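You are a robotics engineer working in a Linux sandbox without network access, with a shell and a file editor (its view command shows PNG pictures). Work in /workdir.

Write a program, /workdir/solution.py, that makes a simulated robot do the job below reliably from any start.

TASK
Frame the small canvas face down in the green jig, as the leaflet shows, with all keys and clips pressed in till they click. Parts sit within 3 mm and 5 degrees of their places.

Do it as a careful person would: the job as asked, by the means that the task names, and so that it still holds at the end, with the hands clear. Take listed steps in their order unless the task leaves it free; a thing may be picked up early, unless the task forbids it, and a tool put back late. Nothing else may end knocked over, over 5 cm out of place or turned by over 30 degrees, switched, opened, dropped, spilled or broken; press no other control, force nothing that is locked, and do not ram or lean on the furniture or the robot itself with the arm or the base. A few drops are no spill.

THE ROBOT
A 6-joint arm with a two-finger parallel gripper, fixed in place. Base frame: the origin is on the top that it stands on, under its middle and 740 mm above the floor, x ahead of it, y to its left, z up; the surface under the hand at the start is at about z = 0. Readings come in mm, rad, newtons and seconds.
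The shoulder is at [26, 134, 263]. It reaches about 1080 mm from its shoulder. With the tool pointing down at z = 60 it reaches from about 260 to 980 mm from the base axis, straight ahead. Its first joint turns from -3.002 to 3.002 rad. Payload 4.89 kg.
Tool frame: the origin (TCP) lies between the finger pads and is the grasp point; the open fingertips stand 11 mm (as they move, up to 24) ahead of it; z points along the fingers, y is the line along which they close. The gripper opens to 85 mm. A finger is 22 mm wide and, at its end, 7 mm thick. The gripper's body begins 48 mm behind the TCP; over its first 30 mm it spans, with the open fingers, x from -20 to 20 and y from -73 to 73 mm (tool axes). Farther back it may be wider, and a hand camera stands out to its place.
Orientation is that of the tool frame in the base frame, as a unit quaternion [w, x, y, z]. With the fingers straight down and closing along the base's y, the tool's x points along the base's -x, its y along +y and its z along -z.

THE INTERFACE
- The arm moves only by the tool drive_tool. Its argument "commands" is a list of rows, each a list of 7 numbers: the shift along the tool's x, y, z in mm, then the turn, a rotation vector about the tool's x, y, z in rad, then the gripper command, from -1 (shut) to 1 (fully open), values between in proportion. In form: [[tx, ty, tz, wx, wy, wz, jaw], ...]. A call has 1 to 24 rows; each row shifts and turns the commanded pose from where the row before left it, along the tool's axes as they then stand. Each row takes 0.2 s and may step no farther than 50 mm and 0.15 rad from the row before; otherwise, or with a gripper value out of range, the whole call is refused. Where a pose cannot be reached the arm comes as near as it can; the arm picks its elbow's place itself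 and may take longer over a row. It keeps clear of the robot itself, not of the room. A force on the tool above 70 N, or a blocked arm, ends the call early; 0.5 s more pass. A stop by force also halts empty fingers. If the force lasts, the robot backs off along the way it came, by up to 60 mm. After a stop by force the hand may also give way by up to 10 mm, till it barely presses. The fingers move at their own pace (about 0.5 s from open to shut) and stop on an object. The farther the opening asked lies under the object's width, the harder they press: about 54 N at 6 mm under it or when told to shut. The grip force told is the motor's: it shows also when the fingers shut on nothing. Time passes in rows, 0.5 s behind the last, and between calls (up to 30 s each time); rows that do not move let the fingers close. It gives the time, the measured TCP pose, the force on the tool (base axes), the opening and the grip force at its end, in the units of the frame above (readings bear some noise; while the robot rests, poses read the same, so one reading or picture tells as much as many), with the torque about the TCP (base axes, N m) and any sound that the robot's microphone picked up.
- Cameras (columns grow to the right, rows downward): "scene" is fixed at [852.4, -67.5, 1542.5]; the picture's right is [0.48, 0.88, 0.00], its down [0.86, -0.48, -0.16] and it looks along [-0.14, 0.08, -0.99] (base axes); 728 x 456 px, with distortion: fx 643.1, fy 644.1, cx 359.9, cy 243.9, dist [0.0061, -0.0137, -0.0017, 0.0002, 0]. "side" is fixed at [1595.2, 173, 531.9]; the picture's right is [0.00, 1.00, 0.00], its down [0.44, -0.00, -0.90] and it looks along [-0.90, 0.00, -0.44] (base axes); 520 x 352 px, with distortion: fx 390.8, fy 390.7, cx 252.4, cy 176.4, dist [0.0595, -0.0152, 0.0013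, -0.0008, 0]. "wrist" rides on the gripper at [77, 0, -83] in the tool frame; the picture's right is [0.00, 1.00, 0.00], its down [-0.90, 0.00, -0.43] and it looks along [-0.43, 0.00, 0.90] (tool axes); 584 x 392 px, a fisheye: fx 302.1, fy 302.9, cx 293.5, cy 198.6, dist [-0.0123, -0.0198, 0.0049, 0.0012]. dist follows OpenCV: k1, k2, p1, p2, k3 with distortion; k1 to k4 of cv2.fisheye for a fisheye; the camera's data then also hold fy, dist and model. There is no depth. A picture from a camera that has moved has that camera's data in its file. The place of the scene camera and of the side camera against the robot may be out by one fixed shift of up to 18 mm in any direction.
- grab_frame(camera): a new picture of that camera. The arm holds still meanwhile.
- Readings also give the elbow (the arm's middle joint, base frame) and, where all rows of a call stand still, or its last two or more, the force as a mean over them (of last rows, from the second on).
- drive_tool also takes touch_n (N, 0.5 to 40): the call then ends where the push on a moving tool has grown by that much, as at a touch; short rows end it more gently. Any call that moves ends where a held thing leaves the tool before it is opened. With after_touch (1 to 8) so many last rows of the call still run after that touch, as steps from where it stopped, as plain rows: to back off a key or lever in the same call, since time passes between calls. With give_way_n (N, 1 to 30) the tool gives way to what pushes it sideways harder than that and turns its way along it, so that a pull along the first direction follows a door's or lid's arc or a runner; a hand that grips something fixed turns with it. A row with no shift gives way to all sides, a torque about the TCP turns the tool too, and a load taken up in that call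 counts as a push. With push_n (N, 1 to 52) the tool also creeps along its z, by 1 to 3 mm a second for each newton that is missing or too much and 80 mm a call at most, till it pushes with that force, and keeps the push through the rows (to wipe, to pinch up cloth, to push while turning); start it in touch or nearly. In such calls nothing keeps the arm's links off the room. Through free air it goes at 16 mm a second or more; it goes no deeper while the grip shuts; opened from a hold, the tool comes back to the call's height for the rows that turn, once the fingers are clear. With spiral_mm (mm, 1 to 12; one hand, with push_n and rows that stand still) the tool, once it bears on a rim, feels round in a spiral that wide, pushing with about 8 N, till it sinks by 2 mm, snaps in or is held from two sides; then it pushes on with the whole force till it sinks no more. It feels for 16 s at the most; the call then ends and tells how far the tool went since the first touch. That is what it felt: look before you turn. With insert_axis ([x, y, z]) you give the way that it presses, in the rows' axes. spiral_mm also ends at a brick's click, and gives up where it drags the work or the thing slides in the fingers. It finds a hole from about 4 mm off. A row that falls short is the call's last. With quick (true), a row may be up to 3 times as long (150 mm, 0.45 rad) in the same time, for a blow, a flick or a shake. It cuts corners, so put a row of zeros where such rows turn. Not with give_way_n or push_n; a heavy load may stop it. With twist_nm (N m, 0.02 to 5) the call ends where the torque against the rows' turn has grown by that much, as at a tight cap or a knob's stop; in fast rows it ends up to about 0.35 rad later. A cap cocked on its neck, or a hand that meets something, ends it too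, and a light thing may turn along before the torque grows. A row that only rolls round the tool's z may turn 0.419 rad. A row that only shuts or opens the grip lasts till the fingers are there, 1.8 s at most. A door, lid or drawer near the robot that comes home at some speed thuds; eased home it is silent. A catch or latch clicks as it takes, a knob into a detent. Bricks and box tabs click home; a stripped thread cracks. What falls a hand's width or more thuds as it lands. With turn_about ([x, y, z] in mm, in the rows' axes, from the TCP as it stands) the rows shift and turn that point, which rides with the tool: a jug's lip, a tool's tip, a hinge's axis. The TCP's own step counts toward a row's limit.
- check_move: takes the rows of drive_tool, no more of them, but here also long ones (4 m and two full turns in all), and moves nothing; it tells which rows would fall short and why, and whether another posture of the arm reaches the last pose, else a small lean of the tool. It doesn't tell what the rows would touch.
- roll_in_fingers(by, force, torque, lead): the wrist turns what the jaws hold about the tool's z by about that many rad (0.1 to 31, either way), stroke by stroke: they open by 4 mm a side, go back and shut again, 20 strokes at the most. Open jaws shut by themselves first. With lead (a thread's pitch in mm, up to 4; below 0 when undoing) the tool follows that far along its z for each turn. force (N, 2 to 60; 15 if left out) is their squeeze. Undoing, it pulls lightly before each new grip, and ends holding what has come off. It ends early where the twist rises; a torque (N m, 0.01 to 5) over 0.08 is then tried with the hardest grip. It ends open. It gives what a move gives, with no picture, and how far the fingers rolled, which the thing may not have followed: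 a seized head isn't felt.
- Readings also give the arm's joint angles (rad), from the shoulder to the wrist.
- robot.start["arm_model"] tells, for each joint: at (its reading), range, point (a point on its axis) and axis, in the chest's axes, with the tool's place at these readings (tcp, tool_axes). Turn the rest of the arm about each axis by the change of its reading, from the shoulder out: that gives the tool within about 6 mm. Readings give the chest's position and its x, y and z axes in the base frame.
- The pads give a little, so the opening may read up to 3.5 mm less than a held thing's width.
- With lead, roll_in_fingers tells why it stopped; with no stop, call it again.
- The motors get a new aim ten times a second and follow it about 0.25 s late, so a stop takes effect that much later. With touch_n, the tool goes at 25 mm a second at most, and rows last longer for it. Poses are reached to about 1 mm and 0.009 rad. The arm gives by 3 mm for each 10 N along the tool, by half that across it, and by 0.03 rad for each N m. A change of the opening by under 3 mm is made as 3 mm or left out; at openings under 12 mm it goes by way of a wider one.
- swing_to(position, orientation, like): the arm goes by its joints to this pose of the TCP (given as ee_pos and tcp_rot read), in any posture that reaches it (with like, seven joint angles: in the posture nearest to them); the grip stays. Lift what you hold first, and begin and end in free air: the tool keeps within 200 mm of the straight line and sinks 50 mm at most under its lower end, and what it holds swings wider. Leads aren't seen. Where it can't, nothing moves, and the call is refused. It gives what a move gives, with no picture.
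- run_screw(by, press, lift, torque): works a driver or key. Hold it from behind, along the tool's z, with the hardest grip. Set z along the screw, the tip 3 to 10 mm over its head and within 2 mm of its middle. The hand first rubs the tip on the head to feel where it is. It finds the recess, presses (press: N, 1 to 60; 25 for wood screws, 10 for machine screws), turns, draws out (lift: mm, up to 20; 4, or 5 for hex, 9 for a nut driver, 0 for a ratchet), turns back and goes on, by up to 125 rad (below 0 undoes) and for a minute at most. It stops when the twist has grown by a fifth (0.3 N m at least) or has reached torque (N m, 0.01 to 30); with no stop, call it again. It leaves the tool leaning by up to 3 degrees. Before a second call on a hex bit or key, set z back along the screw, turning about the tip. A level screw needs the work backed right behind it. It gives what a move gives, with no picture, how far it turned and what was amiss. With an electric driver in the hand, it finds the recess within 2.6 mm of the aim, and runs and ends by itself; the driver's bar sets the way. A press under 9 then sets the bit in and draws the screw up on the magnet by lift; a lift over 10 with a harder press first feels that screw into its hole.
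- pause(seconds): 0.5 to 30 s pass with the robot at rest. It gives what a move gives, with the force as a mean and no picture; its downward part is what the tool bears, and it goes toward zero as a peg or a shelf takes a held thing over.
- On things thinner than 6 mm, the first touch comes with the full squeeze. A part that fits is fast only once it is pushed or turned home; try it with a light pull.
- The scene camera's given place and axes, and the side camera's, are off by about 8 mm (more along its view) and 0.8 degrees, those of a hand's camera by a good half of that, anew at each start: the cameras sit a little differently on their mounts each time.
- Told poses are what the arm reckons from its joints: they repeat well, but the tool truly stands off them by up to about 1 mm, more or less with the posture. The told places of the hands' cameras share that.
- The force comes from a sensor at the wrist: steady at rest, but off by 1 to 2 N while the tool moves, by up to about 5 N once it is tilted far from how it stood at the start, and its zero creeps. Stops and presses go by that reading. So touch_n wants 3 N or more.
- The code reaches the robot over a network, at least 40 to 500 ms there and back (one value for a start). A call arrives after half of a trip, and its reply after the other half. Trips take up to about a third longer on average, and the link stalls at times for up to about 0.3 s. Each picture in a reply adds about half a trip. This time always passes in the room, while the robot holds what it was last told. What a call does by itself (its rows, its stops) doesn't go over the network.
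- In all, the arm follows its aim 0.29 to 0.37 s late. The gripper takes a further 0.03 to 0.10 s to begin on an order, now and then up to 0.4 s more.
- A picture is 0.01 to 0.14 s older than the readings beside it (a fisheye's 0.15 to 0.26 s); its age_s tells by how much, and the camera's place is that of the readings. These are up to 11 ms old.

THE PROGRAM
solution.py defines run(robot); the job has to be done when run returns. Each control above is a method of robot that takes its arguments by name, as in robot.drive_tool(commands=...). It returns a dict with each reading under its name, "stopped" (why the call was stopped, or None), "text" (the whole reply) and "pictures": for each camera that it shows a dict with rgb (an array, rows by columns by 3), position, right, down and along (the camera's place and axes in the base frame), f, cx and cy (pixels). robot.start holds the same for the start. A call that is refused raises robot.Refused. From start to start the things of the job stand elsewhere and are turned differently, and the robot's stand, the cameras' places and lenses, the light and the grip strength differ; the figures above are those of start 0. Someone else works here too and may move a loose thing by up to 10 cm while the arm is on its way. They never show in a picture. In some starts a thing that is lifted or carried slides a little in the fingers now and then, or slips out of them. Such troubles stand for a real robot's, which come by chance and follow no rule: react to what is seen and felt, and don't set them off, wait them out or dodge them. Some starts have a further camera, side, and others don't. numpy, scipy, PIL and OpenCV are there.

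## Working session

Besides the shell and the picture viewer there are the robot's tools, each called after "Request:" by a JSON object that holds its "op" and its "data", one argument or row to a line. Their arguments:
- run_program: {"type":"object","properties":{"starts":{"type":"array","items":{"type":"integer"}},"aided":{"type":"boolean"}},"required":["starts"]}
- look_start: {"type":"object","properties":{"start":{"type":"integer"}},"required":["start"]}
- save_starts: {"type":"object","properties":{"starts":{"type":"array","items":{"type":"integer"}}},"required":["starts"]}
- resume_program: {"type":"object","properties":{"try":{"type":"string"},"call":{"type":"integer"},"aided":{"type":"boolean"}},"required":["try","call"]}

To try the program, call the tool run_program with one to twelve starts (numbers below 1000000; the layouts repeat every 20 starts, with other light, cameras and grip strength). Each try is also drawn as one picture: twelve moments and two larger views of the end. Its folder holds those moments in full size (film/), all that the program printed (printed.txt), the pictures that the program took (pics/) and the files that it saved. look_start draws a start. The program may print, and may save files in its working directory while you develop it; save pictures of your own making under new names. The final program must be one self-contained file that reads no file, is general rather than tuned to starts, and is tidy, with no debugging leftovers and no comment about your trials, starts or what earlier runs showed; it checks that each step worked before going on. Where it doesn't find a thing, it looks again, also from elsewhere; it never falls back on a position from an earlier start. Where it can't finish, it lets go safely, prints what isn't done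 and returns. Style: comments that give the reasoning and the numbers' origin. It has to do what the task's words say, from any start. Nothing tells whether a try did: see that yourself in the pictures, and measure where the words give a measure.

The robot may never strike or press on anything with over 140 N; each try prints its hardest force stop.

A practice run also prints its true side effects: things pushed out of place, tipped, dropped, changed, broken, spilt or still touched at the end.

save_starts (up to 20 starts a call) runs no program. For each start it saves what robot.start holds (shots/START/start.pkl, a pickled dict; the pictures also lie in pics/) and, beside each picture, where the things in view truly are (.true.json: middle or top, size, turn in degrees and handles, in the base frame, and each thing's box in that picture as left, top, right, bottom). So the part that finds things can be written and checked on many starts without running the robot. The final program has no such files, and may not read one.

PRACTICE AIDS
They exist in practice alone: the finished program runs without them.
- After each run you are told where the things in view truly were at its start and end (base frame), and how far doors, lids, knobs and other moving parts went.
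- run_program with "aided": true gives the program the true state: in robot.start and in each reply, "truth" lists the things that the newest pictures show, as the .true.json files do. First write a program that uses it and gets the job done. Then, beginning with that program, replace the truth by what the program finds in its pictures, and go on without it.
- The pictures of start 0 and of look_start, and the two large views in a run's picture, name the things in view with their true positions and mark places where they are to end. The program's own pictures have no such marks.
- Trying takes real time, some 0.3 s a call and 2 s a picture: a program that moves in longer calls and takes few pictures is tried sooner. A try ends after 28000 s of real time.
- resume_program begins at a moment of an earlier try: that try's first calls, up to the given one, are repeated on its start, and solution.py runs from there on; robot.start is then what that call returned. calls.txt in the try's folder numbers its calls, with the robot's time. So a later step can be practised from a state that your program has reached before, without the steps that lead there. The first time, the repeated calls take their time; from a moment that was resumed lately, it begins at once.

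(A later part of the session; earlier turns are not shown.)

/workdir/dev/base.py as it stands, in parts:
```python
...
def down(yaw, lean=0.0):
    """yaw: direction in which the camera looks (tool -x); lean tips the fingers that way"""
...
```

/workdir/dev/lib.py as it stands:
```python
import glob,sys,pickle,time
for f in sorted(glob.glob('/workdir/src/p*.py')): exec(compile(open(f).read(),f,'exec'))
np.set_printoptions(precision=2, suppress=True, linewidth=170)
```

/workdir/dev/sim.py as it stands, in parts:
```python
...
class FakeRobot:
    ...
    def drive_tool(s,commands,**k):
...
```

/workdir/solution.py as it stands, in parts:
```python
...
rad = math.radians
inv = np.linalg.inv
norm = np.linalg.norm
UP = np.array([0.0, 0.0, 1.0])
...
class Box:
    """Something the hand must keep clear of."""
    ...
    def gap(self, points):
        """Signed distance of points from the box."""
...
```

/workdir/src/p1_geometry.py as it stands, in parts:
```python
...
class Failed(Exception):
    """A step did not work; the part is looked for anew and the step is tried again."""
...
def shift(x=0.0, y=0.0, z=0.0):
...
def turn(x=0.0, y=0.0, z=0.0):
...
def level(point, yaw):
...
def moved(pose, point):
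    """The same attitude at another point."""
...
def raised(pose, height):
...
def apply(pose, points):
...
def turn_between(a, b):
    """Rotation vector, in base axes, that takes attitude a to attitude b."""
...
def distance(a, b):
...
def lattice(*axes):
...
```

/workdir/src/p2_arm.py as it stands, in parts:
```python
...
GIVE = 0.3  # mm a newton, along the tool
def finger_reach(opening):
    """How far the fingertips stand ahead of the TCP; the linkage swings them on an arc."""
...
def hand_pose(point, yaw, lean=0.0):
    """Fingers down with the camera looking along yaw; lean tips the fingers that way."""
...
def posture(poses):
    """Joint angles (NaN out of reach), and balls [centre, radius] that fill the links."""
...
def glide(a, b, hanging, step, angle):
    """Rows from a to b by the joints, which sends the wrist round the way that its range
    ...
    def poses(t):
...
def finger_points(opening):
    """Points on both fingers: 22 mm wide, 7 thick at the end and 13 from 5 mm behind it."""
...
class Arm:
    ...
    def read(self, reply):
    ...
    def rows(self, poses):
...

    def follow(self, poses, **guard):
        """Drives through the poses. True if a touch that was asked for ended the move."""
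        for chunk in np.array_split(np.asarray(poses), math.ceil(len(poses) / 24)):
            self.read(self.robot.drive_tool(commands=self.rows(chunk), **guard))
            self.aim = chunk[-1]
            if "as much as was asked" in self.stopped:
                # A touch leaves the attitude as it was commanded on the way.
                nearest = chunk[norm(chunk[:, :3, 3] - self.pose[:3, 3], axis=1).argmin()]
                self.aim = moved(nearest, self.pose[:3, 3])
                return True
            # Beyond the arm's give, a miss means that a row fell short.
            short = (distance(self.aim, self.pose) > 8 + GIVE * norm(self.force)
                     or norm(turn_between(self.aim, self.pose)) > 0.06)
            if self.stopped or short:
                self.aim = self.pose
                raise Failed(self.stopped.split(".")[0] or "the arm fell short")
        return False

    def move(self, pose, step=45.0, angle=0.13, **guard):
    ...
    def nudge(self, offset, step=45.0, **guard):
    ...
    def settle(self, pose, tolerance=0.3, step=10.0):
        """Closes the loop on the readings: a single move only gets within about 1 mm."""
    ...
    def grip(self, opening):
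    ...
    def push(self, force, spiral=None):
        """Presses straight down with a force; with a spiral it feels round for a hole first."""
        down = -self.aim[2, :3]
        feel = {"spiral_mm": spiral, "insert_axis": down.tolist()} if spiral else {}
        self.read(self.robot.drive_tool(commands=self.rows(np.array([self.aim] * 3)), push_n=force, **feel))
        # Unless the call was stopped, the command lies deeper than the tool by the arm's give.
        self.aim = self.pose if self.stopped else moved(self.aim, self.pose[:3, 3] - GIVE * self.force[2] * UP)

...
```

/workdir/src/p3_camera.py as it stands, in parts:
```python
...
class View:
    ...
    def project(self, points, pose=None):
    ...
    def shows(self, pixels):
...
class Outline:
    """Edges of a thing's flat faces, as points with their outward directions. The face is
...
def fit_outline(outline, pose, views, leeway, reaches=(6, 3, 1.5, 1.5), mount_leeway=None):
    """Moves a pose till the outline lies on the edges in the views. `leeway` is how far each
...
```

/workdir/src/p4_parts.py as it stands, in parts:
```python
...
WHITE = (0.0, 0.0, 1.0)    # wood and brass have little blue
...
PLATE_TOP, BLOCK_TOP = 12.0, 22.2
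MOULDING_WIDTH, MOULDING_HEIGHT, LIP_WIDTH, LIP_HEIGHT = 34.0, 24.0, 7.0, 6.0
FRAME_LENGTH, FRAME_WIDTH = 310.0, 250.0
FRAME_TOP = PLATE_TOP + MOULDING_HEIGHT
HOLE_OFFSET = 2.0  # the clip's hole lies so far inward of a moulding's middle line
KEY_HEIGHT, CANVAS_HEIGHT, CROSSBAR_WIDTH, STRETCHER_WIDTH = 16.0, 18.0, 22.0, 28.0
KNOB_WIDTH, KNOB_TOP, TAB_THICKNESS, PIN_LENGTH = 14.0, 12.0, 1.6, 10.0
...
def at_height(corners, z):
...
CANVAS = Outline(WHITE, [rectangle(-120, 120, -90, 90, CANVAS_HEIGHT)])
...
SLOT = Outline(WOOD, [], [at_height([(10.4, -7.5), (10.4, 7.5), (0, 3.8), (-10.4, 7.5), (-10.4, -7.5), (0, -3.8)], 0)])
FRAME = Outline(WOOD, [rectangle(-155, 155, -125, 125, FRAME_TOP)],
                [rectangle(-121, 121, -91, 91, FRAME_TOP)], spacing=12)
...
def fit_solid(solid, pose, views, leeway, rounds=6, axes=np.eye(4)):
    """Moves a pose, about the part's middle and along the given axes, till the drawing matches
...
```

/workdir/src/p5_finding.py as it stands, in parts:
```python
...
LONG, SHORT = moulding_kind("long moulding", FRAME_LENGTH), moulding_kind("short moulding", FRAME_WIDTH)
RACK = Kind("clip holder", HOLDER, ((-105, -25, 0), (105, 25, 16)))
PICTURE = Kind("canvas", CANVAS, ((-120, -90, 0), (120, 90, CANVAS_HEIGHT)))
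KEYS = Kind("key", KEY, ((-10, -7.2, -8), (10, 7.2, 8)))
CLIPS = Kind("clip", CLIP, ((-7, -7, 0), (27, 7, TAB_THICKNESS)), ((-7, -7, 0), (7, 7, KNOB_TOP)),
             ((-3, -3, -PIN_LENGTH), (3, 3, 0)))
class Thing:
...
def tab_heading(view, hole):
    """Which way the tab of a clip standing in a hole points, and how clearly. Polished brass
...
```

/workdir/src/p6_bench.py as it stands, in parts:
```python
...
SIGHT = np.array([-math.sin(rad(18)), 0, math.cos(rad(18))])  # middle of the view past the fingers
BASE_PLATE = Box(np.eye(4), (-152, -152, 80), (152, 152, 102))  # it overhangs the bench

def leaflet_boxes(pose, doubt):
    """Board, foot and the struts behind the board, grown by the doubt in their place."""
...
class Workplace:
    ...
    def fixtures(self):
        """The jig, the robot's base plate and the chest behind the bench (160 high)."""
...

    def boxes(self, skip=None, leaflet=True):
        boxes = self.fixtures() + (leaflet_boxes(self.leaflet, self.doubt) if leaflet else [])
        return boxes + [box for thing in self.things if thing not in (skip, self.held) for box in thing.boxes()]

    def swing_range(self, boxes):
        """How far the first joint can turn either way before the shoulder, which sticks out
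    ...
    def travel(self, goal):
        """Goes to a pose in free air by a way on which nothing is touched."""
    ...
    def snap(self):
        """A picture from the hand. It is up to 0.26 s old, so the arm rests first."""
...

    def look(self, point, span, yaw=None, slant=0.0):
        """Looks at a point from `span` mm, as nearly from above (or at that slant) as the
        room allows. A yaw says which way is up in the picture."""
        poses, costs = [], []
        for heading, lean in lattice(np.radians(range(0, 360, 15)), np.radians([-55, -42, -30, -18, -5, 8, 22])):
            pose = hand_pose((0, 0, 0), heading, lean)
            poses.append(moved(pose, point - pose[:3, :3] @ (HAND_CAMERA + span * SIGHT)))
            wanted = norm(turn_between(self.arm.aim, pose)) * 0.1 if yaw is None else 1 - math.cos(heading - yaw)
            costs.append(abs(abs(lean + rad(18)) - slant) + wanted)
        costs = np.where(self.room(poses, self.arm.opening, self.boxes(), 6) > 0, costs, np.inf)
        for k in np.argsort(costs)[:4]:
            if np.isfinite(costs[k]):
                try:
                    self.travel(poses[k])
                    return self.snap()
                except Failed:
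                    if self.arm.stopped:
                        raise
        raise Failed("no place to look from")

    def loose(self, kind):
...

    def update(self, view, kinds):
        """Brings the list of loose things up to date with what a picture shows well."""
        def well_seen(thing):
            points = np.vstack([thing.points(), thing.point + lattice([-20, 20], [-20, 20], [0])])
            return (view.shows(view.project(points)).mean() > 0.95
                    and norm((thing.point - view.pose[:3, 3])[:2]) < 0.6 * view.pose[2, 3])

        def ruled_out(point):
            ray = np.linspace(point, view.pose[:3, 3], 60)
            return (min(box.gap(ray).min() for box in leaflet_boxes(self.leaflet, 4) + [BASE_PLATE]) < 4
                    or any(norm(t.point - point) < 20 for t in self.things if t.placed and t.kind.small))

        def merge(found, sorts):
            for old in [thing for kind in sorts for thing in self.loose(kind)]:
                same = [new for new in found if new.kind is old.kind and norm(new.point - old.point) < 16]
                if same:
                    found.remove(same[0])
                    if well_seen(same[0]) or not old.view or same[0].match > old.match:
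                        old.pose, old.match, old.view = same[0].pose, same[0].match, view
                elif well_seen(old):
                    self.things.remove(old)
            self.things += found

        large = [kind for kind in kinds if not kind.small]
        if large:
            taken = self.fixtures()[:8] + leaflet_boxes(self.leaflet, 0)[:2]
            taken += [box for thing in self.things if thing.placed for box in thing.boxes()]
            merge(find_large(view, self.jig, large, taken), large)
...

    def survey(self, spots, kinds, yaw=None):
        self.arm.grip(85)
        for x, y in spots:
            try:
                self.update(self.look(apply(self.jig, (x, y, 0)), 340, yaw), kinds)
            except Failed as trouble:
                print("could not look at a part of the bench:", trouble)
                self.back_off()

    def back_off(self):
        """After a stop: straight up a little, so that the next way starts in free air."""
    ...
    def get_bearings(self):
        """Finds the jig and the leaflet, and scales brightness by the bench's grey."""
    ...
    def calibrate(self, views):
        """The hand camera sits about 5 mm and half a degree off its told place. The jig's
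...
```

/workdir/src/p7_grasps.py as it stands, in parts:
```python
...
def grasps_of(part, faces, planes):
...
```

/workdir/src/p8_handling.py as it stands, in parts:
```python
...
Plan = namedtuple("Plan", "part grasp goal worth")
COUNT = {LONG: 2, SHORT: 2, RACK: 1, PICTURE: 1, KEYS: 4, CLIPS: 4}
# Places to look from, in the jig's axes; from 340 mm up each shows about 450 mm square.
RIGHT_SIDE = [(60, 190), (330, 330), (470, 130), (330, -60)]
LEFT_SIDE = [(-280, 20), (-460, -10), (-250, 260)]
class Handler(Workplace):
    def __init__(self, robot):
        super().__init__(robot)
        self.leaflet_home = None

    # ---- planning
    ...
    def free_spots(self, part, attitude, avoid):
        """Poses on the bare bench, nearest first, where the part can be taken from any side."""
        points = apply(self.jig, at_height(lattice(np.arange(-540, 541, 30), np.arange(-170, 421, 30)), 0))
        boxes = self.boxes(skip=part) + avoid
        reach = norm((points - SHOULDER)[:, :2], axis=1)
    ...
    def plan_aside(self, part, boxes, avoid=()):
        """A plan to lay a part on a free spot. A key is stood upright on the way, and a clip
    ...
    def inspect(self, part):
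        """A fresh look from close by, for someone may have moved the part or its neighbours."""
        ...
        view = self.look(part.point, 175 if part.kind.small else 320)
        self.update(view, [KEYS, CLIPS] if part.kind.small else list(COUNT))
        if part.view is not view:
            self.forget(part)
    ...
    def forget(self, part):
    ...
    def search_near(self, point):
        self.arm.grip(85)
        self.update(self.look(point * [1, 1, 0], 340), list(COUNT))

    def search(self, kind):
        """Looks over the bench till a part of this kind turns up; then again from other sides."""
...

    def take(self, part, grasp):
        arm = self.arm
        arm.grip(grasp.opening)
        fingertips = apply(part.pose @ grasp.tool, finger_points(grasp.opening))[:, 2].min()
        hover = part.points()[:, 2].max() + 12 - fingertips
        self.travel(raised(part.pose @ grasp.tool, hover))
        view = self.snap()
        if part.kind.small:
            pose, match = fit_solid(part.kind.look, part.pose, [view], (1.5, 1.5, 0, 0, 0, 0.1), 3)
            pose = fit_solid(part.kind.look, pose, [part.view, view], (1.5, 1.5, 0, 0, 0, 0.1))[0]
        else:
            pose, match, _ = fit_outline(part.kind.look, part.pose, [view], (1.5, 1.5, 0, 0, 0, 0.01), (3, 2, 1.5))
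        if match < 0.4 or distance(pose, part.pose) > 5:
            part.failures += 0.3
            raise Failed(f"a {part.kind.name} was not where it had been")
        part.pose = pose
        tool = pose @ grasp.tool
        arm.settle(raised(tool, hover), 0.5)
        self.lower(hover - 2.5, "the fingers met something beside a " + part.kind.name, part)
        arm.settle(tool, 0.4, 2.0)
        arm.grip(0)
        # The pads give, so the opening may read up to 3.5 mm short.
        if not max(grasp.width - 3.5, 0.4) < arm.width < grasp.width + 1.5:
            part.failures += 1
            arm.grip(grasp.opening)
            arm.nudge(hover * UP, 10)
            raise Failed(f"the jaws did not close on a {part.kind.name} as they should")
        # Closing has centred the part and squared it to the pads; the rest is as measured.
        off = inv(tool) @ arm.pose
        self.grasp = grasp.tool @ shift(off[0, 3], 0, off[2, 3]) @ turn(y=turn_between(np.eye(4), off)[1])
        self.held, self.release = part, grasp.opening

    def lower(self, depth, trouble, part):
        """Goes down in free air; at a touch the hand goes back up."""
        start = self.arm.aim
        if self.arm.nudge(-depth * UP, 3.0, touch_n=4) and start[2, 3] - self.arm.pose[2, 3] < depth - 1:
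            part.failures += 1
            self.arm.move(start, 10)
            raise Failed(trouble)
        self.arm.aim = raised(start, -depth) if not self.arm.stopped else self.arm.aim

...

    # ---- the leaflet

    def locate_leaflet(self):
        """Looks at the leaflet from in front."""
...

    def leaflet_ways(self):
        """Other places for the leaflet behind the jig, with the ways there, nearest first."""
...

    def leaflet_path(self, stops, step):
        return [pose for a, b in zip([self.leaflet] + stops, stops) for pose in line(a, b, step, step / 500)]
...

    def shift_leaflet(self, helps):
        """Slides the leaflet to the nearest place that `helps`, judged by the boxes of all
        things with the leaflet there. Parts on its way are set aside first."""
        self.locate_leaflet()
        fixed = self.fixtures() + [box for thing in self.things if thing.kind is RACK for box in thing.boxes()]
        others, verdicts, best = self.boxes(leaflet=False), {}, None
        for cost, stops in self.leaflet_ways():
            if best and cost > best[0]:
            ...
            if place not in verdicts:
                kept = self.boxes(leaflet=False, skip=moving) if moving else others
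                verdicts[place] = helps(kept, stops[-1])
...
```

View /workdir/view/leaf1.png

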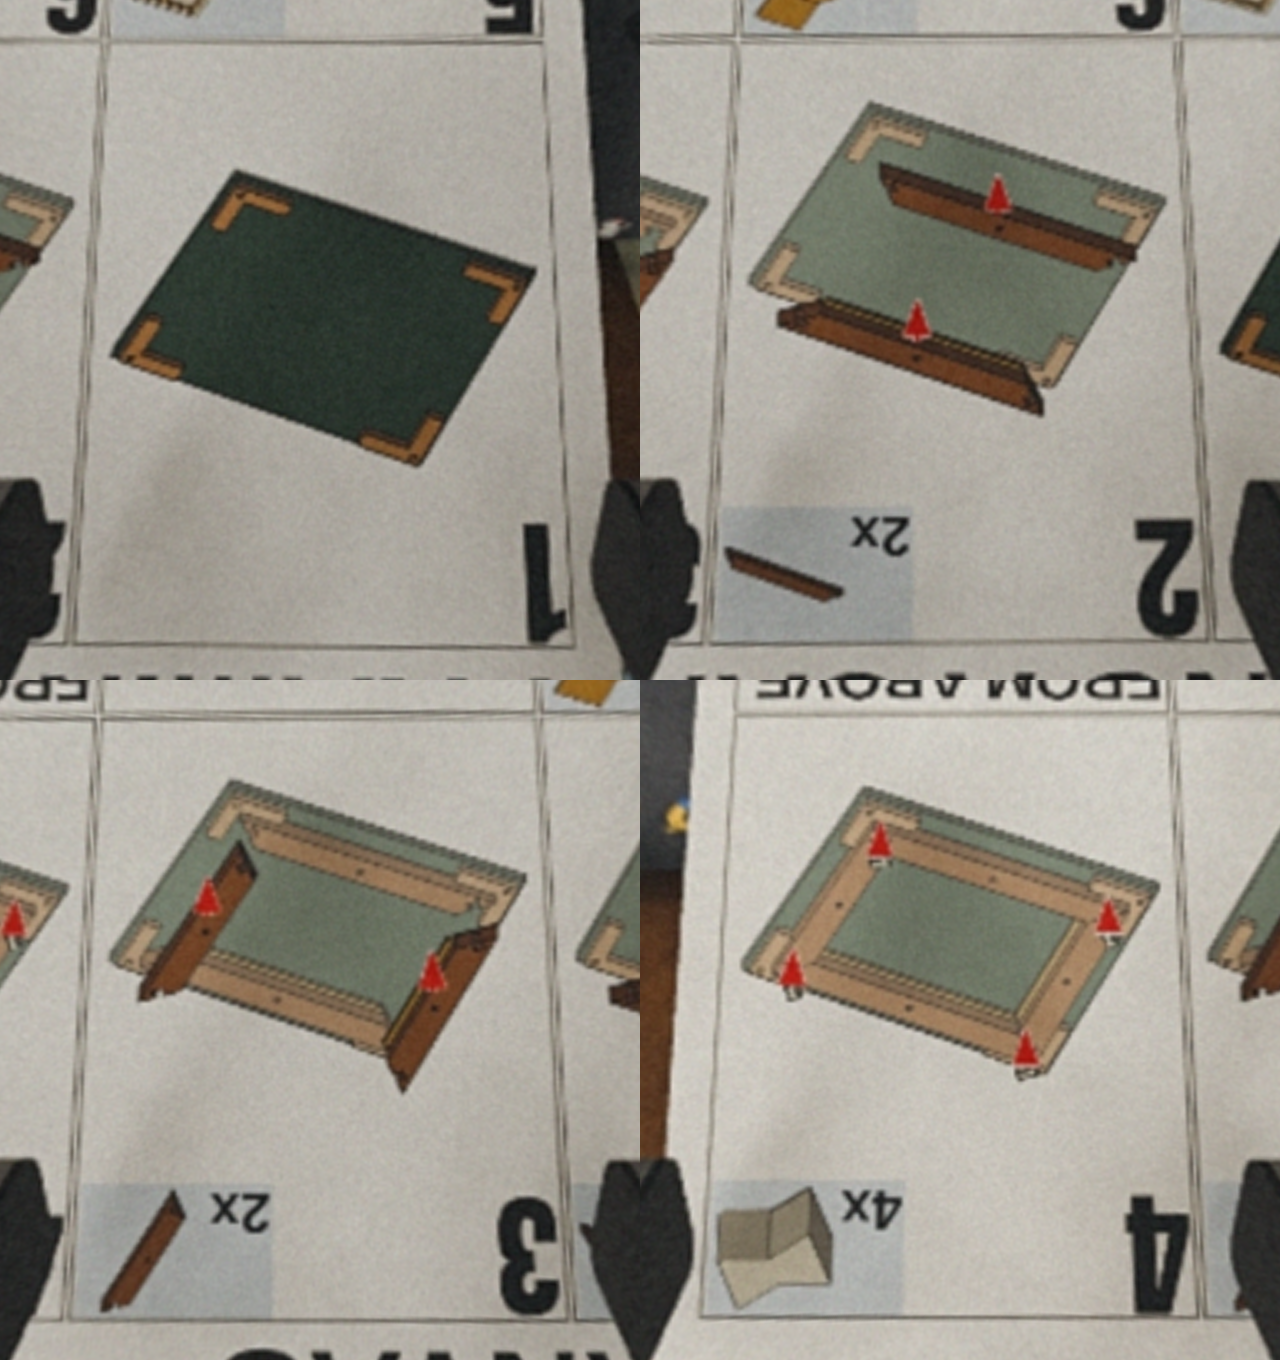

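```bash
cd /workdir; python3 - <<'EOF'
import re
def sub(path, old, new, count=1):
    s=open(path).read()
    assert old in s, (path, old)
    open(path,'w').write(s.replace(old,new) if count==0 else s.replace(old,new,count))
p2='src/p2_arm.py'; p6='src/p6_bench.py'; p8='src/p8_handling.py'
sub(p2,'''    def follow(self, poses, **guard):
        """Drives through the poses. True if a touch that was asked for ended the move."""
        for chunk in np.array_split(np.asarray(poses), math.ceil(len(poses) / 24)):
            self.read(self.robot.drive_tool(commands=self.rows(chunk), **guard))
''','''    def drive(self, poses, **guard):
        try:
            self.read(self.robot.drive_tool(commands=self.rows(np.asarray(poses)), **guard))
        except self.robot.Refused as refusal:
            raise Failed(f"a move was refused: {refusal}") from None

    def follow(self, poses, **guard):
        """Drives through the poses. True if a touch that was asked for ended the move."""
        for chunk in np.array_split(np.asarray(poses), math.ceil(len(poses) / 24)):
            self.drive(chunk, **guard)
''')
sub(p2,'''        self.read(self.robot.drive_tool(commands=self.rows(np.array([self.aim] * 3)), push_n=force, **feel))
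''','''        self.drive([self.aim] * 3, push_n=force, **feel)
''')
sub(p6,'''    def boxes(self, skip=None, leaflet=True):
        boxes = self.fixtures() + (leaflet_boxes(self.leaflet, self.doubt) if leaflet else [])
        return boxes + [box for thing in self.things if thing not in (skip, self.held) for box in thing.boxes()]
''','''    def boxes(self, *skip, leaflet=True):
        boxes = self.fixtures() + (leaflet_boxes(self.leaflet, self.doubt) if leaflet else [])
        return boxes + [box for thing in self.things if thing not in (*skip, self.held) for box in thing.boxes()]
''')
sub(p6,'''    def look(self, point, span, yaw=None, slant=0.0):
        """Looks at a point from `span` mm, as nearly from above (or at that slant) as the
        room allows. A yaw says which way is up in the picture."""''','''    def look(self, point, span, yaw=None, slant=0.0, toward=np.zeros(3)):
        """Looks at a point from `span` mm, as nearly from above (or at that slant, toward that
        side) as the room allows. A yaw says which way is up in the picture."""''')
sub(p6,'''            costs.append(abs(abs(lean + rad(18)) - slant) + wanted)''','''            costs.append(abs(abs(lean + rad(18)) - slant) + wanted - toward @ pose[:3, :3] @ SIGHT)''')
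sub(p6,'''        def well_seen(thing):
            points = np.vstack([thing.points(), thing.point + lattice([-20, 20], [-20, 20], [0])])
            return (view.shows(view.project(points)).mean() > 0.95
                    and norm((thing.point - view.pose[:3, 3])[:2]) < 0.6 * view.pose[2, 3])
''','''        def well_seen(thing):
            points = np.vstack([thing.points(), thing.point + lattice([-20, 20], [-20, 20], [0])])
            return (view.shows(view.project(points)).mean() > 0.95 and not hidden(thing.point)
                    and norm((thing.point - view.pose[:3, 3])[:2]) < 0.6 * view.pose[2, 3])

        def hidden(point):
            ray = np.linspace(point, view.pose[:3, 3], 60)
            return min(box.gap(ray).min() for box in leaflet_boxes(self.leaflet, 4) + [BASE_PLATE]) < 4
''')
sub(p6,'''            ray = np.linspace(point, view.pose[:3, 3], 60)
            return (min(box.gap(ray).min() for box in leaflet_boxes(self.leaflet, 4) + [BASE_PLATE]) < 4
                    or any(norm(t.point - point) < 20 for t in self.things if t.placed and t.kind.small))
''','''            return hidden(point) or any(norm(t.point - point) < 20 for t in self.things if t.placed and t.kind.small)
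''')
sub(p6,'''                    if well_seen(same[0]) or not old.view or same[0].match > old.match:
''','''                    if well_seen(same[0]) or old is focus or same[0].match > old.match:
''')
sub(p6,'''    def update(self, view, kinds):''','''    def update(self, view, kinds=COUNT, focus=None):''')
sub(p6,'''            self.things += found

''','''            self.things += found
            for kind in sorts:  # with all of a kind accounted for, poor matches are something else
                if sum(t.kind is kind and (t.placed or t.match > 0.88) for t in self.things) >= COUNT[kind]:
                    self.things = [t for t in self.things if t not in self.loose(kind) or t.match > 0.88]

''')
sub(p6,'''    def survey(self, spots, kinds, yaw=None):
        self.arm.grip(85)
        for x, y in spots:
            try:
                self.update(self.look(apply(self.jig, (x, y, 0)), 340, yaw), kinds)
''','''    def survey(self, spots, span=340, slant=0.0):
        self.arm.grip(85)
        for x, y in spots:
            try:
                self.update(self.look(apply(self.jig, (x, y, 0)), span, slant=slant))
''')
sub(p6,'''BASE_PLATE = Box(''','''COUNT = {LONG: 2, SHORT: 2, RACK: 1, PICTURE: 1, KEYS: 4, CLIPS: 4}
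BASE_PLATE = Box(''')
s=open(p6).read()
if not s.endswith('\n\n\n'): open(p6,'w').write(s.rstrip('\n')+'\n\n\n')
sub(p8,'''COUNT = {LONG: 2, SHORT: 2, RACK: 1, PICTURE: 1, KEYS: 4, CLIPS: 4}
''','')
sub(p8,'self.boxes(skip=part)','self.boxes(part)',0)
sub(p8,'self.boxes(leaflet=False, skip=moving)','self.boxes(*moving, leaflet=False)')
sub(p8,'''        self.leaflet_home = None
''','''        self.source = None  # how the held part lay before it was taken
        self.release = 85.0  # the opening that frees it
        self.trim = np.eye(4)  # what the commands must differ by to put it where it is meant
''')
sub(p8,'''        self.update(view, [KEYS, CLIPS] if part.kind.small else list(COUNT))
''','''        self.update(view, [KEYS, CLIPS] if part.kind.small else COUNT, part)
''')
sub(p8,'''self.look(point * [1, 1, 0], 340), list(COUNT))''','''self.look(point * [1, 1, 0], 340))''')
a=open(p8).read()
i=a.index('    def take(self, part, grasp):'); j=a.index('    # ---- the leaflet')
a=a[:i]+'''    def take(self, part, grasp):
        """Looks once more from just above the part, then closes the jaws on it."""
        self.arm.grip(grasp.opening)
        hover = self.hover_height(part, grasp)
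        self.travel(raised(part.pose @ grasp.tool, hover))
        view = self.snap()
        if part.kind.small:
            pose, match = fit_solid(part.kind.look, part.pose, [view], (1.5, 1.5, 0, 0, 0, 0.1), 3)
            pose = fit_solid(part.kind.look, pose, [part.view, view], (1.5, 1.5, 0, 0, 0, 0.1))[0]
        else:
            pose, match, _ = fit_outline(part.kind.look, part.pose, [view], (1.5, 1.5, 0, 0, 0, 0.01), (3, 2, 1.5))
        if match < 0.4 or distance(pose, part.pose) > 5:
            part.failures += 0.3
            raise Failed(f"a {part.kind.name} was not where it had been")
        part.pose = pose
        self.close_on(part, grasp)

    def hover_height(self, part, grasp):
        """How far over its hold the hand has the fingertips 12 mm above the part."""
        return part.points()[:, 2].max() + 12 - apply(part.pose @ grasp.tool, finger_points(grasp.opening))[:, 2].min()

    def close_on(self, part, grasp):
        arm, tool, hover = self.arm, part.pose @ grasp.tool, self.hover_height(part, grasp)
        arm.settle(raised(tool, hover), 0.5)
        above = arm.aim
        try:
            if arm.nudge((2.5 - hover) * UP, 3.0, touch_n=4) and arm.pose[2, 3] > tool[2, 3] + 3.5:
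                raise Failed(f"the fingers met something beside a {part.kind.name}")
            arm.settle(tool, 0.4, 2.0)
            arm.grip(0)
            # The pads give, so the opening may read up to 3.5 mm short.
            if not max(grasp.width - 3.5, 0.4) < arm.width < grasp.width + 1.5:
                raise Failed(f"the jaws did not close on a {part.kind.name} as they should")
        except Failed:
            part.failures += 1
            arm.grip(grasp.opening)
            arm.move(above, 10)
            raise
        # Closing has centred the part and squared it to the pads; the rest is as measured.
        off = inv(tool) @ arm.pose
        self.grasp = grasp.tool @ shift(off[0, 3], 0, off[2, 3]) @ turn(y=turn_between(np.eye(4), off)[1])
        self.held, self.source, self.release = part, part.pose, grasp.opening

    @property
    def held_pose(self):
        return self.arm.pose @ inv(self.grasp)

    def check_hold(self, view):
        """A part may have slid or turned in the plane of the pads since it was taken."""
        look, pose, closing = self.held.kind.look, self.held_pose, np.abs(self.grasp[:3, 1])
        leeway = np.r_[np.interp(closing, [0, 1], [2.5, 0.2]), np.interp(closing, [0, 1], [0.003, 0.06])]
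        if self.held.kind.small:
            pose, match = fit_solid(look, pose, [view], leeway, axes=pose)
        else:
            pose, match, _ = fit_outline(look, pose, [view], leeway, (6, 4, 2, 1.5))
        if match > 0.6:
            self.grasp = inv(pose) @ self.arm.pose

    def bring(self, pose):
        """Carries the held part to about a pose in free air, and looks how it sits in the hand."""
        self.travel(pose @ self.grasp)
        view = self.snap()
        self.check_hold(view)
        return view

    def poise(self, pose):
        """Puts the held part exactly at a pose nearby."""
        self.arm.settle(pose @ self.grasp)
        self.trim = self.arm.aim @ inv(pose @ self.grasp)

    def guide(self, pose, step, **guard):
        """Moves the poised part on, `step` mm a row."""
        return self.arm.move(self.trim @ pose @ self.grasp, step, step / 100, **guard)

    def let_go(self):
        part, arm = self.held, self.arm
        part.pose = self.held_pose
        arm.grip(self.release)
        self.held = None
        arm.nudge(22 * UP, 8)

    def set_down(self, goal):
        self.bring(raised(goal, 14))
        self.poise(raised(goal, 14))
        self.guide(raised(goal, -1), 2.5, touch_n=4)
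        self.let_go()

    def set_aside(self, part, avoid=()):
        self.inspect(part)
        plan = self.plan_aside(part, self.boxes(part), avoid)
        if not plan:
            part.failures += 1
            raise Failed(f"a {part.kind.name} is in the way and out of reach")
        self.take(part, plan.grasp)
        self.set_down(plan.goal)

    def in_the_way(self, boxes):
        return [thing for thing in self.things if not thing.placed and thing.kind is not RACK
                and min(box.gap(thing.points()).min() for box in boxes) < 0]

    def recover(self, trouble):
        """After a failed step: the hand free, empty and in the air, and a lost part looked for."""
        arm, part = self.arm, self.held
        if not part:
            return self.back_off()
        part.pose = self.held_pose
        arm.nudge((15 + GIVE * max(arm.force[2], 0)) * UP, 5)
        if arm.width < 0.8 or "left the tool" in trouble:
            self.held = None
            self.forget(part)
            self.search_near(part.point)
        else:
            part.failures += 0.5
            self.put_back()

    def put_back(self):
        """Lays the held part on a free spot, the same side up as before, or where it was."""
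        part = self.held
        righting = Rotation.align_vectors([UP], [part.pose[:3, :3] @ self.source[2, :3]])[0].as_rotvec()
        goals = self.free_spots(part, moved(turn(*righting) @ part.pose, 0), []) + [self.source]
        room = self.room(np.array(goals) @ self.grasp, self.release, self.boxes(), -1)
        for goal in [goal for goal, gap in zip(goals, room) if gap > 0][:3] + [self.source]:
            try:
                return self.set_down(goal)
            except Failed:
                if self.arm.stopped:
                    raise
        raise Failed(f"there is no way to set the {part.kind.name} down")

'''+a[j:]
a=a.replace('''        """Slides the leaflet to the nearest place that `helps`, judged by the boxes of all
        things with the leaflet there. Parts on its way are set aside first."""''','''        """Slides the leaflet to the nearest place that `helps`, judged by the boxes of all
        things with the leaflet there. The `part` that it is for is not among these."""''')
a=a.replace('def shift_leaflet(self, helps):','def shift_leaflet(self, helps, part=None):')
a=a.replace('''        others, verdicts, best = self.boxes(leaflet=False), {}, None
''','''        verdicts, best = {}, None
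''')
a=a.replace('''                kept = self.boxes(*moving, leaflet=False) if moving else others
                verdicts[place] = helps(kept, stops[-1])
''','''                verdicts[place] = helps(self.boxes(part, *moving, leaflet=False) + leaflet_boxes(stops[-1], 8))
''')
open(p8,'w').write(a.rstrip('\n')+'\n\n\n')
EOF
cat > src/p9_job.py <<'EOF'
# ----------------------------------------------------------------------------------------
# The job, in the leaflet's order: long mouldings, short ones, keys, canvas, clips
# ----------------------------------------------------------------------------------------

TRIES = 10  # for each part
FORCES = (8, 14, 20, 27, 35, 43, 50)  # N; push fits take up to 45


class Seat:
    """Where a part belongs, in the axes of the jig or of the frame."""

    def __init__(self, kind, pose):
        self.kind, self.pose = kind, pose
        self.part, self.done, self.tries = None, False, 0

    def vacate(self):
        self.part.placed = False
        self.part.failures += 0.5
        self.part, self.done = None, False


def all_seats():
    x, y = (FRAME_LENGTH - MOULDING_WIDTH) / 2, (FRAME_WIDTH - MOULDING_WIDTH) / 2  # the middle lines
    sides = [turn(z=rad(angle)) @ shift(y=-off) for angle, off in ((180, y), (0, y), (90, x), (-90, x))]
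    seats = [Seat(kind, raised(side, PLATE_TOP)) for kind, side in zip((LONG, LONG, SHORT, SHORT), sides)]
    seats += [Seat(KEYS, level((x * i, y * j, FRAME_TOP - KEY_HEIGHT / 2), -i * j * rad(45)))
              for i, j in ((1, 1), (-1, -1), (1, -1), (-1, 1))]
    seats += [Seat(PICTURE, shift(z=PLATE_TOP + LIP_HEIGHT))]
    return seats + [Seat(CLIPS, side @ level((0, HOLE_OFFSET, FRAME_TOP), rad(90))) for side in sides]


class Framer(Handler):
    def __init__(self, robot):
        super().__init__(robot)
        self.seats = all_seats()
        self.frame = None  # once laid, it has 0.8 mm of play each way in the jig
        self.leaflet_home = None

    def place_of(self, seat):
        return (self.jig if seat.kind in (LONG, SHORT) else self.frame) @ seat.pose

    # ---- getting a part into the hand

    def goals(self, seat):
        """Keys and canvas fit either way round; a clip can be turned once it is in its hole."""
        turns = {KEYS: (0, 180), PICTURE: (0, 180), CLIPS: sorted(range(-165, 181, 15), key=abs)}
        return [self.place_of(seat) @ turn(z=rad(angle)) for angle in turns.get(seat.kind, [0])]

    def plan_fitting(self, part, seat, boxes):
        return self.plan(part, grasps_of(part, *FITTING_FACES[part.kind]), self.goals(seat), boxes)

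    def plan_two_goes(self, part, seat, boxes):
        """A plan to lay the part where it can then be taken as the seat needs it."""
        plan = self.plan_aside(part, boxes)
        return plan and self.plan_fitting(Thing(part.kind, plan.goal, 1.0, None), seat, boxes) and plan

    def frame_in_reach(self, boxes):
        """Whether an upright hand has room over each corner and side of the frame."""
        return all(self.room([hand_pose(apply(self.jig, (x, y, 60)), yaw) for yaw in np.radians(range(0, 360, 45))],
                             46, boxes, 5).max() > 5 for x, y in lattice([-138, 0, 138], [-108, 108]))

    def make_way(self, part, seat):
        """Moves whatever keeps the hand from a part: a neighbour, else the leaflet."""
        def possible(boxes):
            return bool(self.plan_fitting(part, seat, boxes) or self.plan_two_goes(part, seat, boxes))

        around = [Box(pose, (-60, -60, -60), (60, 60, 60), 60) for pose in (part.pose, self.place_of(seat))]
        near = sorted((thing for thing in self.in_the_way(around) if thing is not part and thing.failures < 2),
                      key=lambda thing: min(box.gap(thing.points()).min() for box in part.boxes()))
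        for thing in near:
            if possible(self.boxes(part, thing)) and self.plan_aside(thing, self.boxes(thing), around):
                return self.set_aside(thing, around)
        if possible(self.boxes(part, leaflet=False)):
            return self.shift_leaflet(lambda boxes: self.frame_in_reach(boxes) and possible(boxes), part)
        if near and possible(self.boxes(part, *near, leaflet=False)):
            return self.set_aside(near[0], around)
        part.failures += 1
        raise Failed(f"a {part.kind.name} cannot be taken where it lies")

    def fetch(self, seat):
        """Takes a part with a hold that suits the seat, and returns the pose it is to get."""
        def promise(part):
            plan = self.plan_fitting(part, seat, self.boxes(part))
            return min(part.match, 0.8) - 0.1 * part.failures + (0.03 * (1 + plan.worth) if plan else 0)

        for _ in range(5):
            self.search(seat.kind)
            room = [Box(self.place_of(seat), low, high, 5) for low, high in seat.kind.boxes]
            strays = sorted(self.in_the_way(room), key=lambda thing: thing.kind is seat.kind)
            if strays and strays[0].kind is not seat.kind:
                self.set_aside(strays[0])
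                continue
            part = strays[0] if strays else max(self.loose(seat.kind), key=promise)
            self.inspect(part)
            plan = self.plan_fitting(part, seat, self.boxes(part))
            if plan:
                self.take(part, plan.grasp)
                return plan.goal
            plan = self.plan_two_goes(part, seat, self.boxes(part))
            if plan:
                self.take(part, plan.grasp)
                self.set_down(plan.goal)
            else:
                self.make_way(part, seat)
        raise Failed(f"no {seat.kind.name} could be taken as it is needed")

    # ---- putting parts in; each is true if the part is down in its place

    def height_over(self, goal):
        return self.held_pose[2, 3] - goal[2, 3]

    def lay_moulding(self, goal):
        """The blocks leave 0.8 mm at each end, so the moulding is led along what is there."""
        def at(along, inward, up, tilt=0.0):
            return goal @ shift(along, inward, up) @ turn(y=rad(tilt))

        if any(seat.part and seat.kind is not self.held.kind for seat in self.seats[:4]):
            # Down to just over the blocks outside its place, in against the mitres, then down.
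            self.bring(at(0, -3, 31))
            self.poise(at(0, -3, 28))
            if self.guide(at(0, -3, 13), 3, touch_n=4) and self.height_over(goal) > 16:
                return False
            self.guide(at(0, 0.8, 13), 1)
            self.guide(at(0, 0.8, 0), 2, touch_n=12)
            if self.height_over(goal) > 3:
                return False
            self.guide(at(0, 0, 0), 2)
        else:
            # One end dips in and bears on its block; then the other end clears the block there.
            self.bring(at(-5, 2, 35, 3.5))
            self.poise(at(-5, 2, 30, 3.5))
            if self.guide(at(-5, 2, 13, 3.5), 3, touch_n=4) and self.height_over(goal) > 16:
                return False
            self.guide(at(1, 2, 13, 3.5), 1)
            self.guide(at(1.8, 2, 1), 2)
            if self.height_over(goal) > 3.5:
                return False
            self.guide(at(0, -1.2, 0.5), 1)
            self.guide(at(0, -0.5, 0), 1)
        return True

    def sink(self, goal, start, end, enough, force):
        """Lowers the held part from `start` to `end` mm over its goal. If it bears on a rim
        while more than `enough` too high, it feels round for the opening."""
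        self.poise(raised(goal, start))
        self.guide(raised(goal, end), 1.5, touch_n=4)
        if self.height_over(goal) > enough:
            self.arm.push(force, spiral=3)
        return self.height_over(goal) <= enough

    def set_key(self, goal):
        """Half way in, as the fingers hold the upper half. From 25 mm over the slot the
        camera sees both key and slot, so that its own error drops out."""
        view = self.bring(raised(goal, KEY_HEIGHT + 25))
        slot, share, _ = fit_outline(SLOT, raised(goal, KEY_HEIGHT / 2), [view], (1, 1, 0, 0, 0, 0.01), (2.5, 2, 1.5))
        if share > 0.5:
            goal = raised(slot, -KEY_HEIGHT / 2)
        fingertips = apply(self.grasp, finger_points(self.arm.width))[:, 2].min()
        return self.sink(goal, KEY_HEIGHT + 3, KEY_HEIGHT / 2 - fingertips + 1.5, KEY_HEIGHT - 3, 10)

    def lay_canvas(self, goal):
        self.bring(raised(goal, CANVAS_HEIGHT + 10))
        return self.sink(goal, CANVAS_HEIGHT + 4, -1, 4, 8)

    def stand_clip(self, goal):
        self.bring(raised(goal, PIN_LENGTH + 14))
        return self.sink(goal, PIN_LENGTH + 4, 2, 5.5, 6)

    # ---- finishing and checking

    def check_frame(self, seat=None):
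        """Looks whether each moulding that was laid lies in its place, and where the frame is."""
        self.arm.grip(85)
        view = self.look(apply(self.jig, (0, 0, FRAME_TOP)), 310)
        keyed = any(seat.part for seat in self.seats if seat.kind is KEYS)
        amiss = []
        for seat in [seat for seat in self.seats[:4] if seat.part and not keyed]:
            place = self.place_of(seat)
            pose, share, _ = fit_outline(seat.kind.look, place, [view], (2, 2, 0, 0, 0, 0.01), (4, 3, 2, 1.5))
            seat.part.pose = pose
            if share < 0.45 or distance(pose, place) > 2.5 or norm(turn_between(pose, place)) > rad(1):
                amiss.append(seat.kind.name)
                seat.vacate()
        self.update(view)
        if amiss:
            raise Failed(f"a {amiss[0]} does not lie in its place")
        if all(seat.part for seat in self.seats[:4]):
            self.frame, _, _ = fit_outline(FRAME, self.jig, [view], (0.8, 0.8, 0, 0, 0, 0.004), (3, 2, 1.5))

    def press(self, top):
        """Presses on a point with the shut fingertips, harder step by step, till a click is
        heard. Returns whether it was, and how far above the point the fingertips ended."""
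        arm = self.arm
        arm.grip(0)
        tools = np.array([hand_pose(top + finger_reach(0) * UP, yaw) for yaw in np.radians(range(0, 360, 15))])
        room = self.room(raised(tools, 3), 0, self.boxes())
        tool = tools[np.argmin([norm(turn_between(arm.aim, tool)) + 9 * (gap <= 0) for tool, gap in zip(tools, room)])]
        self.travel(raised(tool, 18))
        arm.settle(raised(tool, 18), 0.5)
        before = arm.clicks
        arm.nudge(-18 * UP, 2.5, touch_n=4)
        for force in FORCES:
            # What stands high is cocked or beside its place, and only gets a light push.
            if arm.clicks > before or force > 15 and arm.pose[2, 3] > tool[2, 3] + 4:
                break
            arm.push(force)
        height = arm.pose[2, 3] - tool[2, 3]
        arm.nudge((20 + GIVE * max(arm.force[2], 0)) * UP, 8)
        return arm.clicks > before, height

    def press_key(self, seat):
        top = apply(self.place_of(seat), KEY_HEIGHT / 2 * UP)
        clicked, height = self.press(top)
        if clicked and height < 2:
            return
        self.arm.grip(85)
        view = self.look(top, 160)
        _, share, _ = fit_outline(KEY_FACE, self.place_of(seat), [view], (1, 1, 0, 0, 0, 0.02), (2.5, 2, 1.5))
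        if share < 0.5 or height > 4:
            seat.vacate()
            self.update(view, [KEYS])
        raise Failed("a key did not click")

    def check_canvas(self, seat):
        self.arm.grip(85)
        place = self.place_of(seat)
        view = self.look(place[:3, 3], 300)
        pose, share, _ = fit_outline(CANVAS, place, [view], (2, 2, 3, 0.03, 0.03, 0.01), (4, 3, 2, 1.5))
        if share < 0.6 or distance(pose, place) > 3 or norm(turn_between(pose, place)) > rad(1.5):
            seat.vacate()
            self.update(view)
            raise Failed("the canvas does not lie in the frame")

    def turn_clip(self, seat, heading):
        """Takes the standing clip by its knob, the fingertips above its tab, and turns it."""
        part, place, arm = seat.part, raised(self.place_of(seat), 1), self.arm
        part.pose = level(place[:3, 3], heading)
        grasps = [Grasp(hand_pose((3 + finger_reach(KNOB_WIDTH)) * UP, yaw), 26, KNOB_WIDTH, 1.0)
                  for yaw in np.radians(range(0, 360, 30))]
        plan = self.plan(part, grasps, [place], self.boxes(part))
        if not plan:
            raise Failed("there is no room to turn a clip")
        arm.grip(plan.grasp.opening)
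        self.travel(raised(part.pose @ plan.grasp.tool, self.hover_height(part, plan.grasp)))
        self.close_on(part, plan.grasp)
        try:
            arm.follow(glide(arm.aim, place @ inv(part.pose) @ arm.aim, finger_points(KNOB_WIDTH), 5, 0.12))
        finally:
            self.let_go()

    def press_clip(self, seat):
        """The tab is turned over the canvas first, for a clip that has clicked is fast."""
        place = self.place_of(seat)
        for _ in range(4):
            view = self.look(place[:3, 3], 150)
            heading, clearness = tab_heading(view, place[:3, 3])
            if clearness < 1.3:
                seat.vacate()
                self.update(view, [CLIPS])
                raise Failed("a clip does not stand in its hole")
            if norm(turn_between(level(UP, heading), place)) < rad(2.5):
                break
            self.turn_clip(seat, heading)
        else:
            raise Failed("a clip's tab does not point inward")
        seat.part.pose = place
        clicked, _ = self.press(place[:3, 3] + KNOB_TOP * UP)
        if not clicked:
            raise Failed("a clip did not click")

    def fill(self, seat):
        put_in, finish = {LONG: (self.lay_moulding, self.check_frame), SHORT: (self.lay_moulding, self.check_frame),
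                          KEYS: (self.set_key, self.press_key), PICTURE: (self.lay_canvas, self.check_canvas),
                          CLIPS: (self.stand_clip, self.press_clip)}[seat.kind]
        if not seat.part:
            if seat.kind is PICTURE:
                self.check_frame()  # the keys have drawn the frame together
            goal = self.fetch(seat)
            for _ in range(3):
                if put_in(goal):
                    break
                self.arm.nudge(15 * UP, 5)
            else:
                raise Failed(f"a {seat.kind.name} did not go into its place")
            seat.part, self.held.placed = self.held, True
            self.let_go()
        finish(seat)
        seat.done = True

    # ---- the whole job

    def set_up(self):
        self.calibrate(self.get_bearings())
        self.leaflet_home = self.leaflet
        self.survey(RIGHT_SIDE)

    def free_shoulder(self):
        """The leaflet may stand so near the robot that the arm cannot swing to the mouldings."""
        hands = np.array([hand_pose(apply(self.jig, (x, y, 100)), 0) for x, y in ((-500, -80), (-400, 120))])
        needed = np.nanmin(posture(hands)[0][:, 0])
        if self.swing_range(self.boxes())[0] > needed:
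            self.shift_leaflet(lambda boxes: self.swing_range(boxes)[0] < needed and self.frame_in_reach(boxes))

    def put_leaflet_back(self):
        if distance(self.leaflet, self.leaflet_home) > 15:
            self.locate_leaflet()
            self.shift_leaflet(lambda boxes: True, home=self.leaflet_home)

    def persist(self, step, tries):
        """Repeats a step till it works, with the hand made free between the tries."""
        trouble = None
        for _ in range(tries):
            try:
                if trouble:
                    self.recover(trouble)
                return step()
            except Failed as failure:
                trouble = str(failure)
                print("trying again:", trouble)
        raise Failed(trouble)

    def next_part(self):
        seat = next(seat for seat in self.seats if not seat.done)
        seat.tries += 1
        if seat.tries <= TRIES:
            self.fill(seat)

    def assemble(self):
        self.persist(self.set_up, 3)
        self.persist(self.free_shoulder, 4)
        self.survey(LEFT_SIDE)
        while not all(seat.done for seat in self.seats):
            self.persist(self.next_part, TRIES)
            if any(seat.tries > TRIES for seat in self.seats):
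                raise Failed("a part keeps coming out of its place")

    def withdraw(self):
        """Leaves the hand empty, open and well above the work."""
        arm = self.arm
        if self.held:
            try:
                self.recover("")
            except Failed:
                if self.held:  # straight down onto whatever is there, so that it does not fall
                    arm.nudge(-self.held_pose[2, 3] * UP, 3, touch_n=4)
                    self.let_go()
        self.back_off()
        if self.leaflet_home is not None:
            try:
                self.persist(self.put_leaflet_back, 4)
            except Failed:
                print("not done: the leaflet is not back in its place")
            arm.grip(85)
            self.look(self.jig[:3, 3], 360)


def run(robot):
    framer = Framer(robot)
    try:
        framer.assemble()
    except Failed as trouble:
        print("giving up:", trouble)
    try:
        framer.withdraw()
    except Failed as trouble:
        print("the hand stays where it is:", trouble)
    missing = [seat.kind.name for seat in framer.seats if not seat.done]
    print("not done: " + ", ".join(missing) if missing else "the canvas is framed")
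EOF
python3 - <<'EOF'
def sub(path, old, new, count=1):
    s=open(path).read()
    assert old in s, (path, old)
    open(path,'w').write(s.replace(old,new) if count==0 else s.replace(old,new,count))
p4='/workdir/src/p4_parts.py'; p8='/workdir/src/p8_handling.py'; p9='/workdir/src/p9_job.py'
sub(p4,'''FRAME = Outline(''','''KEY_FACE = Outline(WHITE, [at_height([(10, -7.2), (10, 7.2), (0, 3.6), (-10, 7.2), (-10, -7.2), (0, -3.6)], 8)])
FRAME = Outline(''')
a=open(p8).read()
i=a.index('    def leaflet_ways(self):'); j=a.index('    def leaflet_path(')
a=a[:i]+'''    def leaflet_places(self):
        """Other places for the leaflet: square behind the jig, or turned as it is now."""
        now = inv(self.jig) @ self.leaflet
        places = [level((x, y, 0), yaw) for x, y, yaw in
                  lattice(np.arange(-80, 201, 15), np.arange(170, 276, 15), np.radians([-6, 0, 6]))]
        places += [shift(x, y) @ now for x, y in lattice(np.arange(-90, 151, 15), np.arange(-60, 61, 15))]
        return self.jig @ np.array(places)

    def leaflet_ways(self, places):
        """Ways to the places, straight or round one corner: [(cost, stops)], shortest first."""
        now, ways = inv(self.jig) @ self.leaflet, []
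        for place in inv(self.jig) @ places:
            cost = distance(now, place) + 150 * norm(turn_between(now, place))
            ways.append((cost, [place]))
            for corner in ((now[0, 3], place[1, 3], 0), (place[0, 3], now[1, 3], 0)):
                if min(norm(corner - now[:3, 3]), norm(corner - place[:3, 3])) > 20:
                    ways.append((cost + 30, [moved(place, corner), place]))
        return [(cost, [self.jig @ stop for stop in stops]) for cost, stops in sorted(ways, key=lambda way: way[0])]

'''+a[j:]
a=a.replace('''    def shift_leaflet(self, helps, part=None):
        """Slides the leaflet to the nearest place that `helps`, judged by the boxes of all
        things with the leaflet there. The `part` that it is for is not among these."""
''','''    def shift_leaflet(self, places, helps, part=None):
        """Slides the leaflet to the nearest of the places that `helps`, judged by the boxes of
        all things with the leaflet there. The `part` that it is done for is not among these."""
''').replace('self.leaflet_ways():','self.leaflet_ways(places):')
open(p8,'w').write(a)
sub(p9,'self.shift_leaflet(lambda boxes: self.frame_in_reach(boxes) and possible(boxes), part)','self.shift_leaflet(self.leaflet_places(), lambda b: self.frame_in_reach(b) and possible(b), part)')
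sub(p9,'''            self.shift_leaflet(lambda boxes: self.swing_range(boxes)[0] < needed and self.frame_in_reach(boxes))
''','''            self.shift_leaflet(self.leaflet_places(), lambda b: self.swing_range(b)[0] < needed and self.frame_in_reach(b))
''')
sub(p9,'''            self.locate_leaflet()
            self.shift_leaflet(lambda boxes: True, home=self.leaflet_home)
''','''            # Next best is a little short of it, should the arm have no room with it right there.
            places = [self.leaflet_home @ shift(x, -y) for x, y in ((0, 0), (12, 8), (25, 15), (-12, 8))]
            self.shift_leaflet(np.array(places[:1]), lambda boxes: True)
''')
EOF
python3 -c "exec(open('dev/lib.py').read()); print('ok')"
```

```text
ok
```

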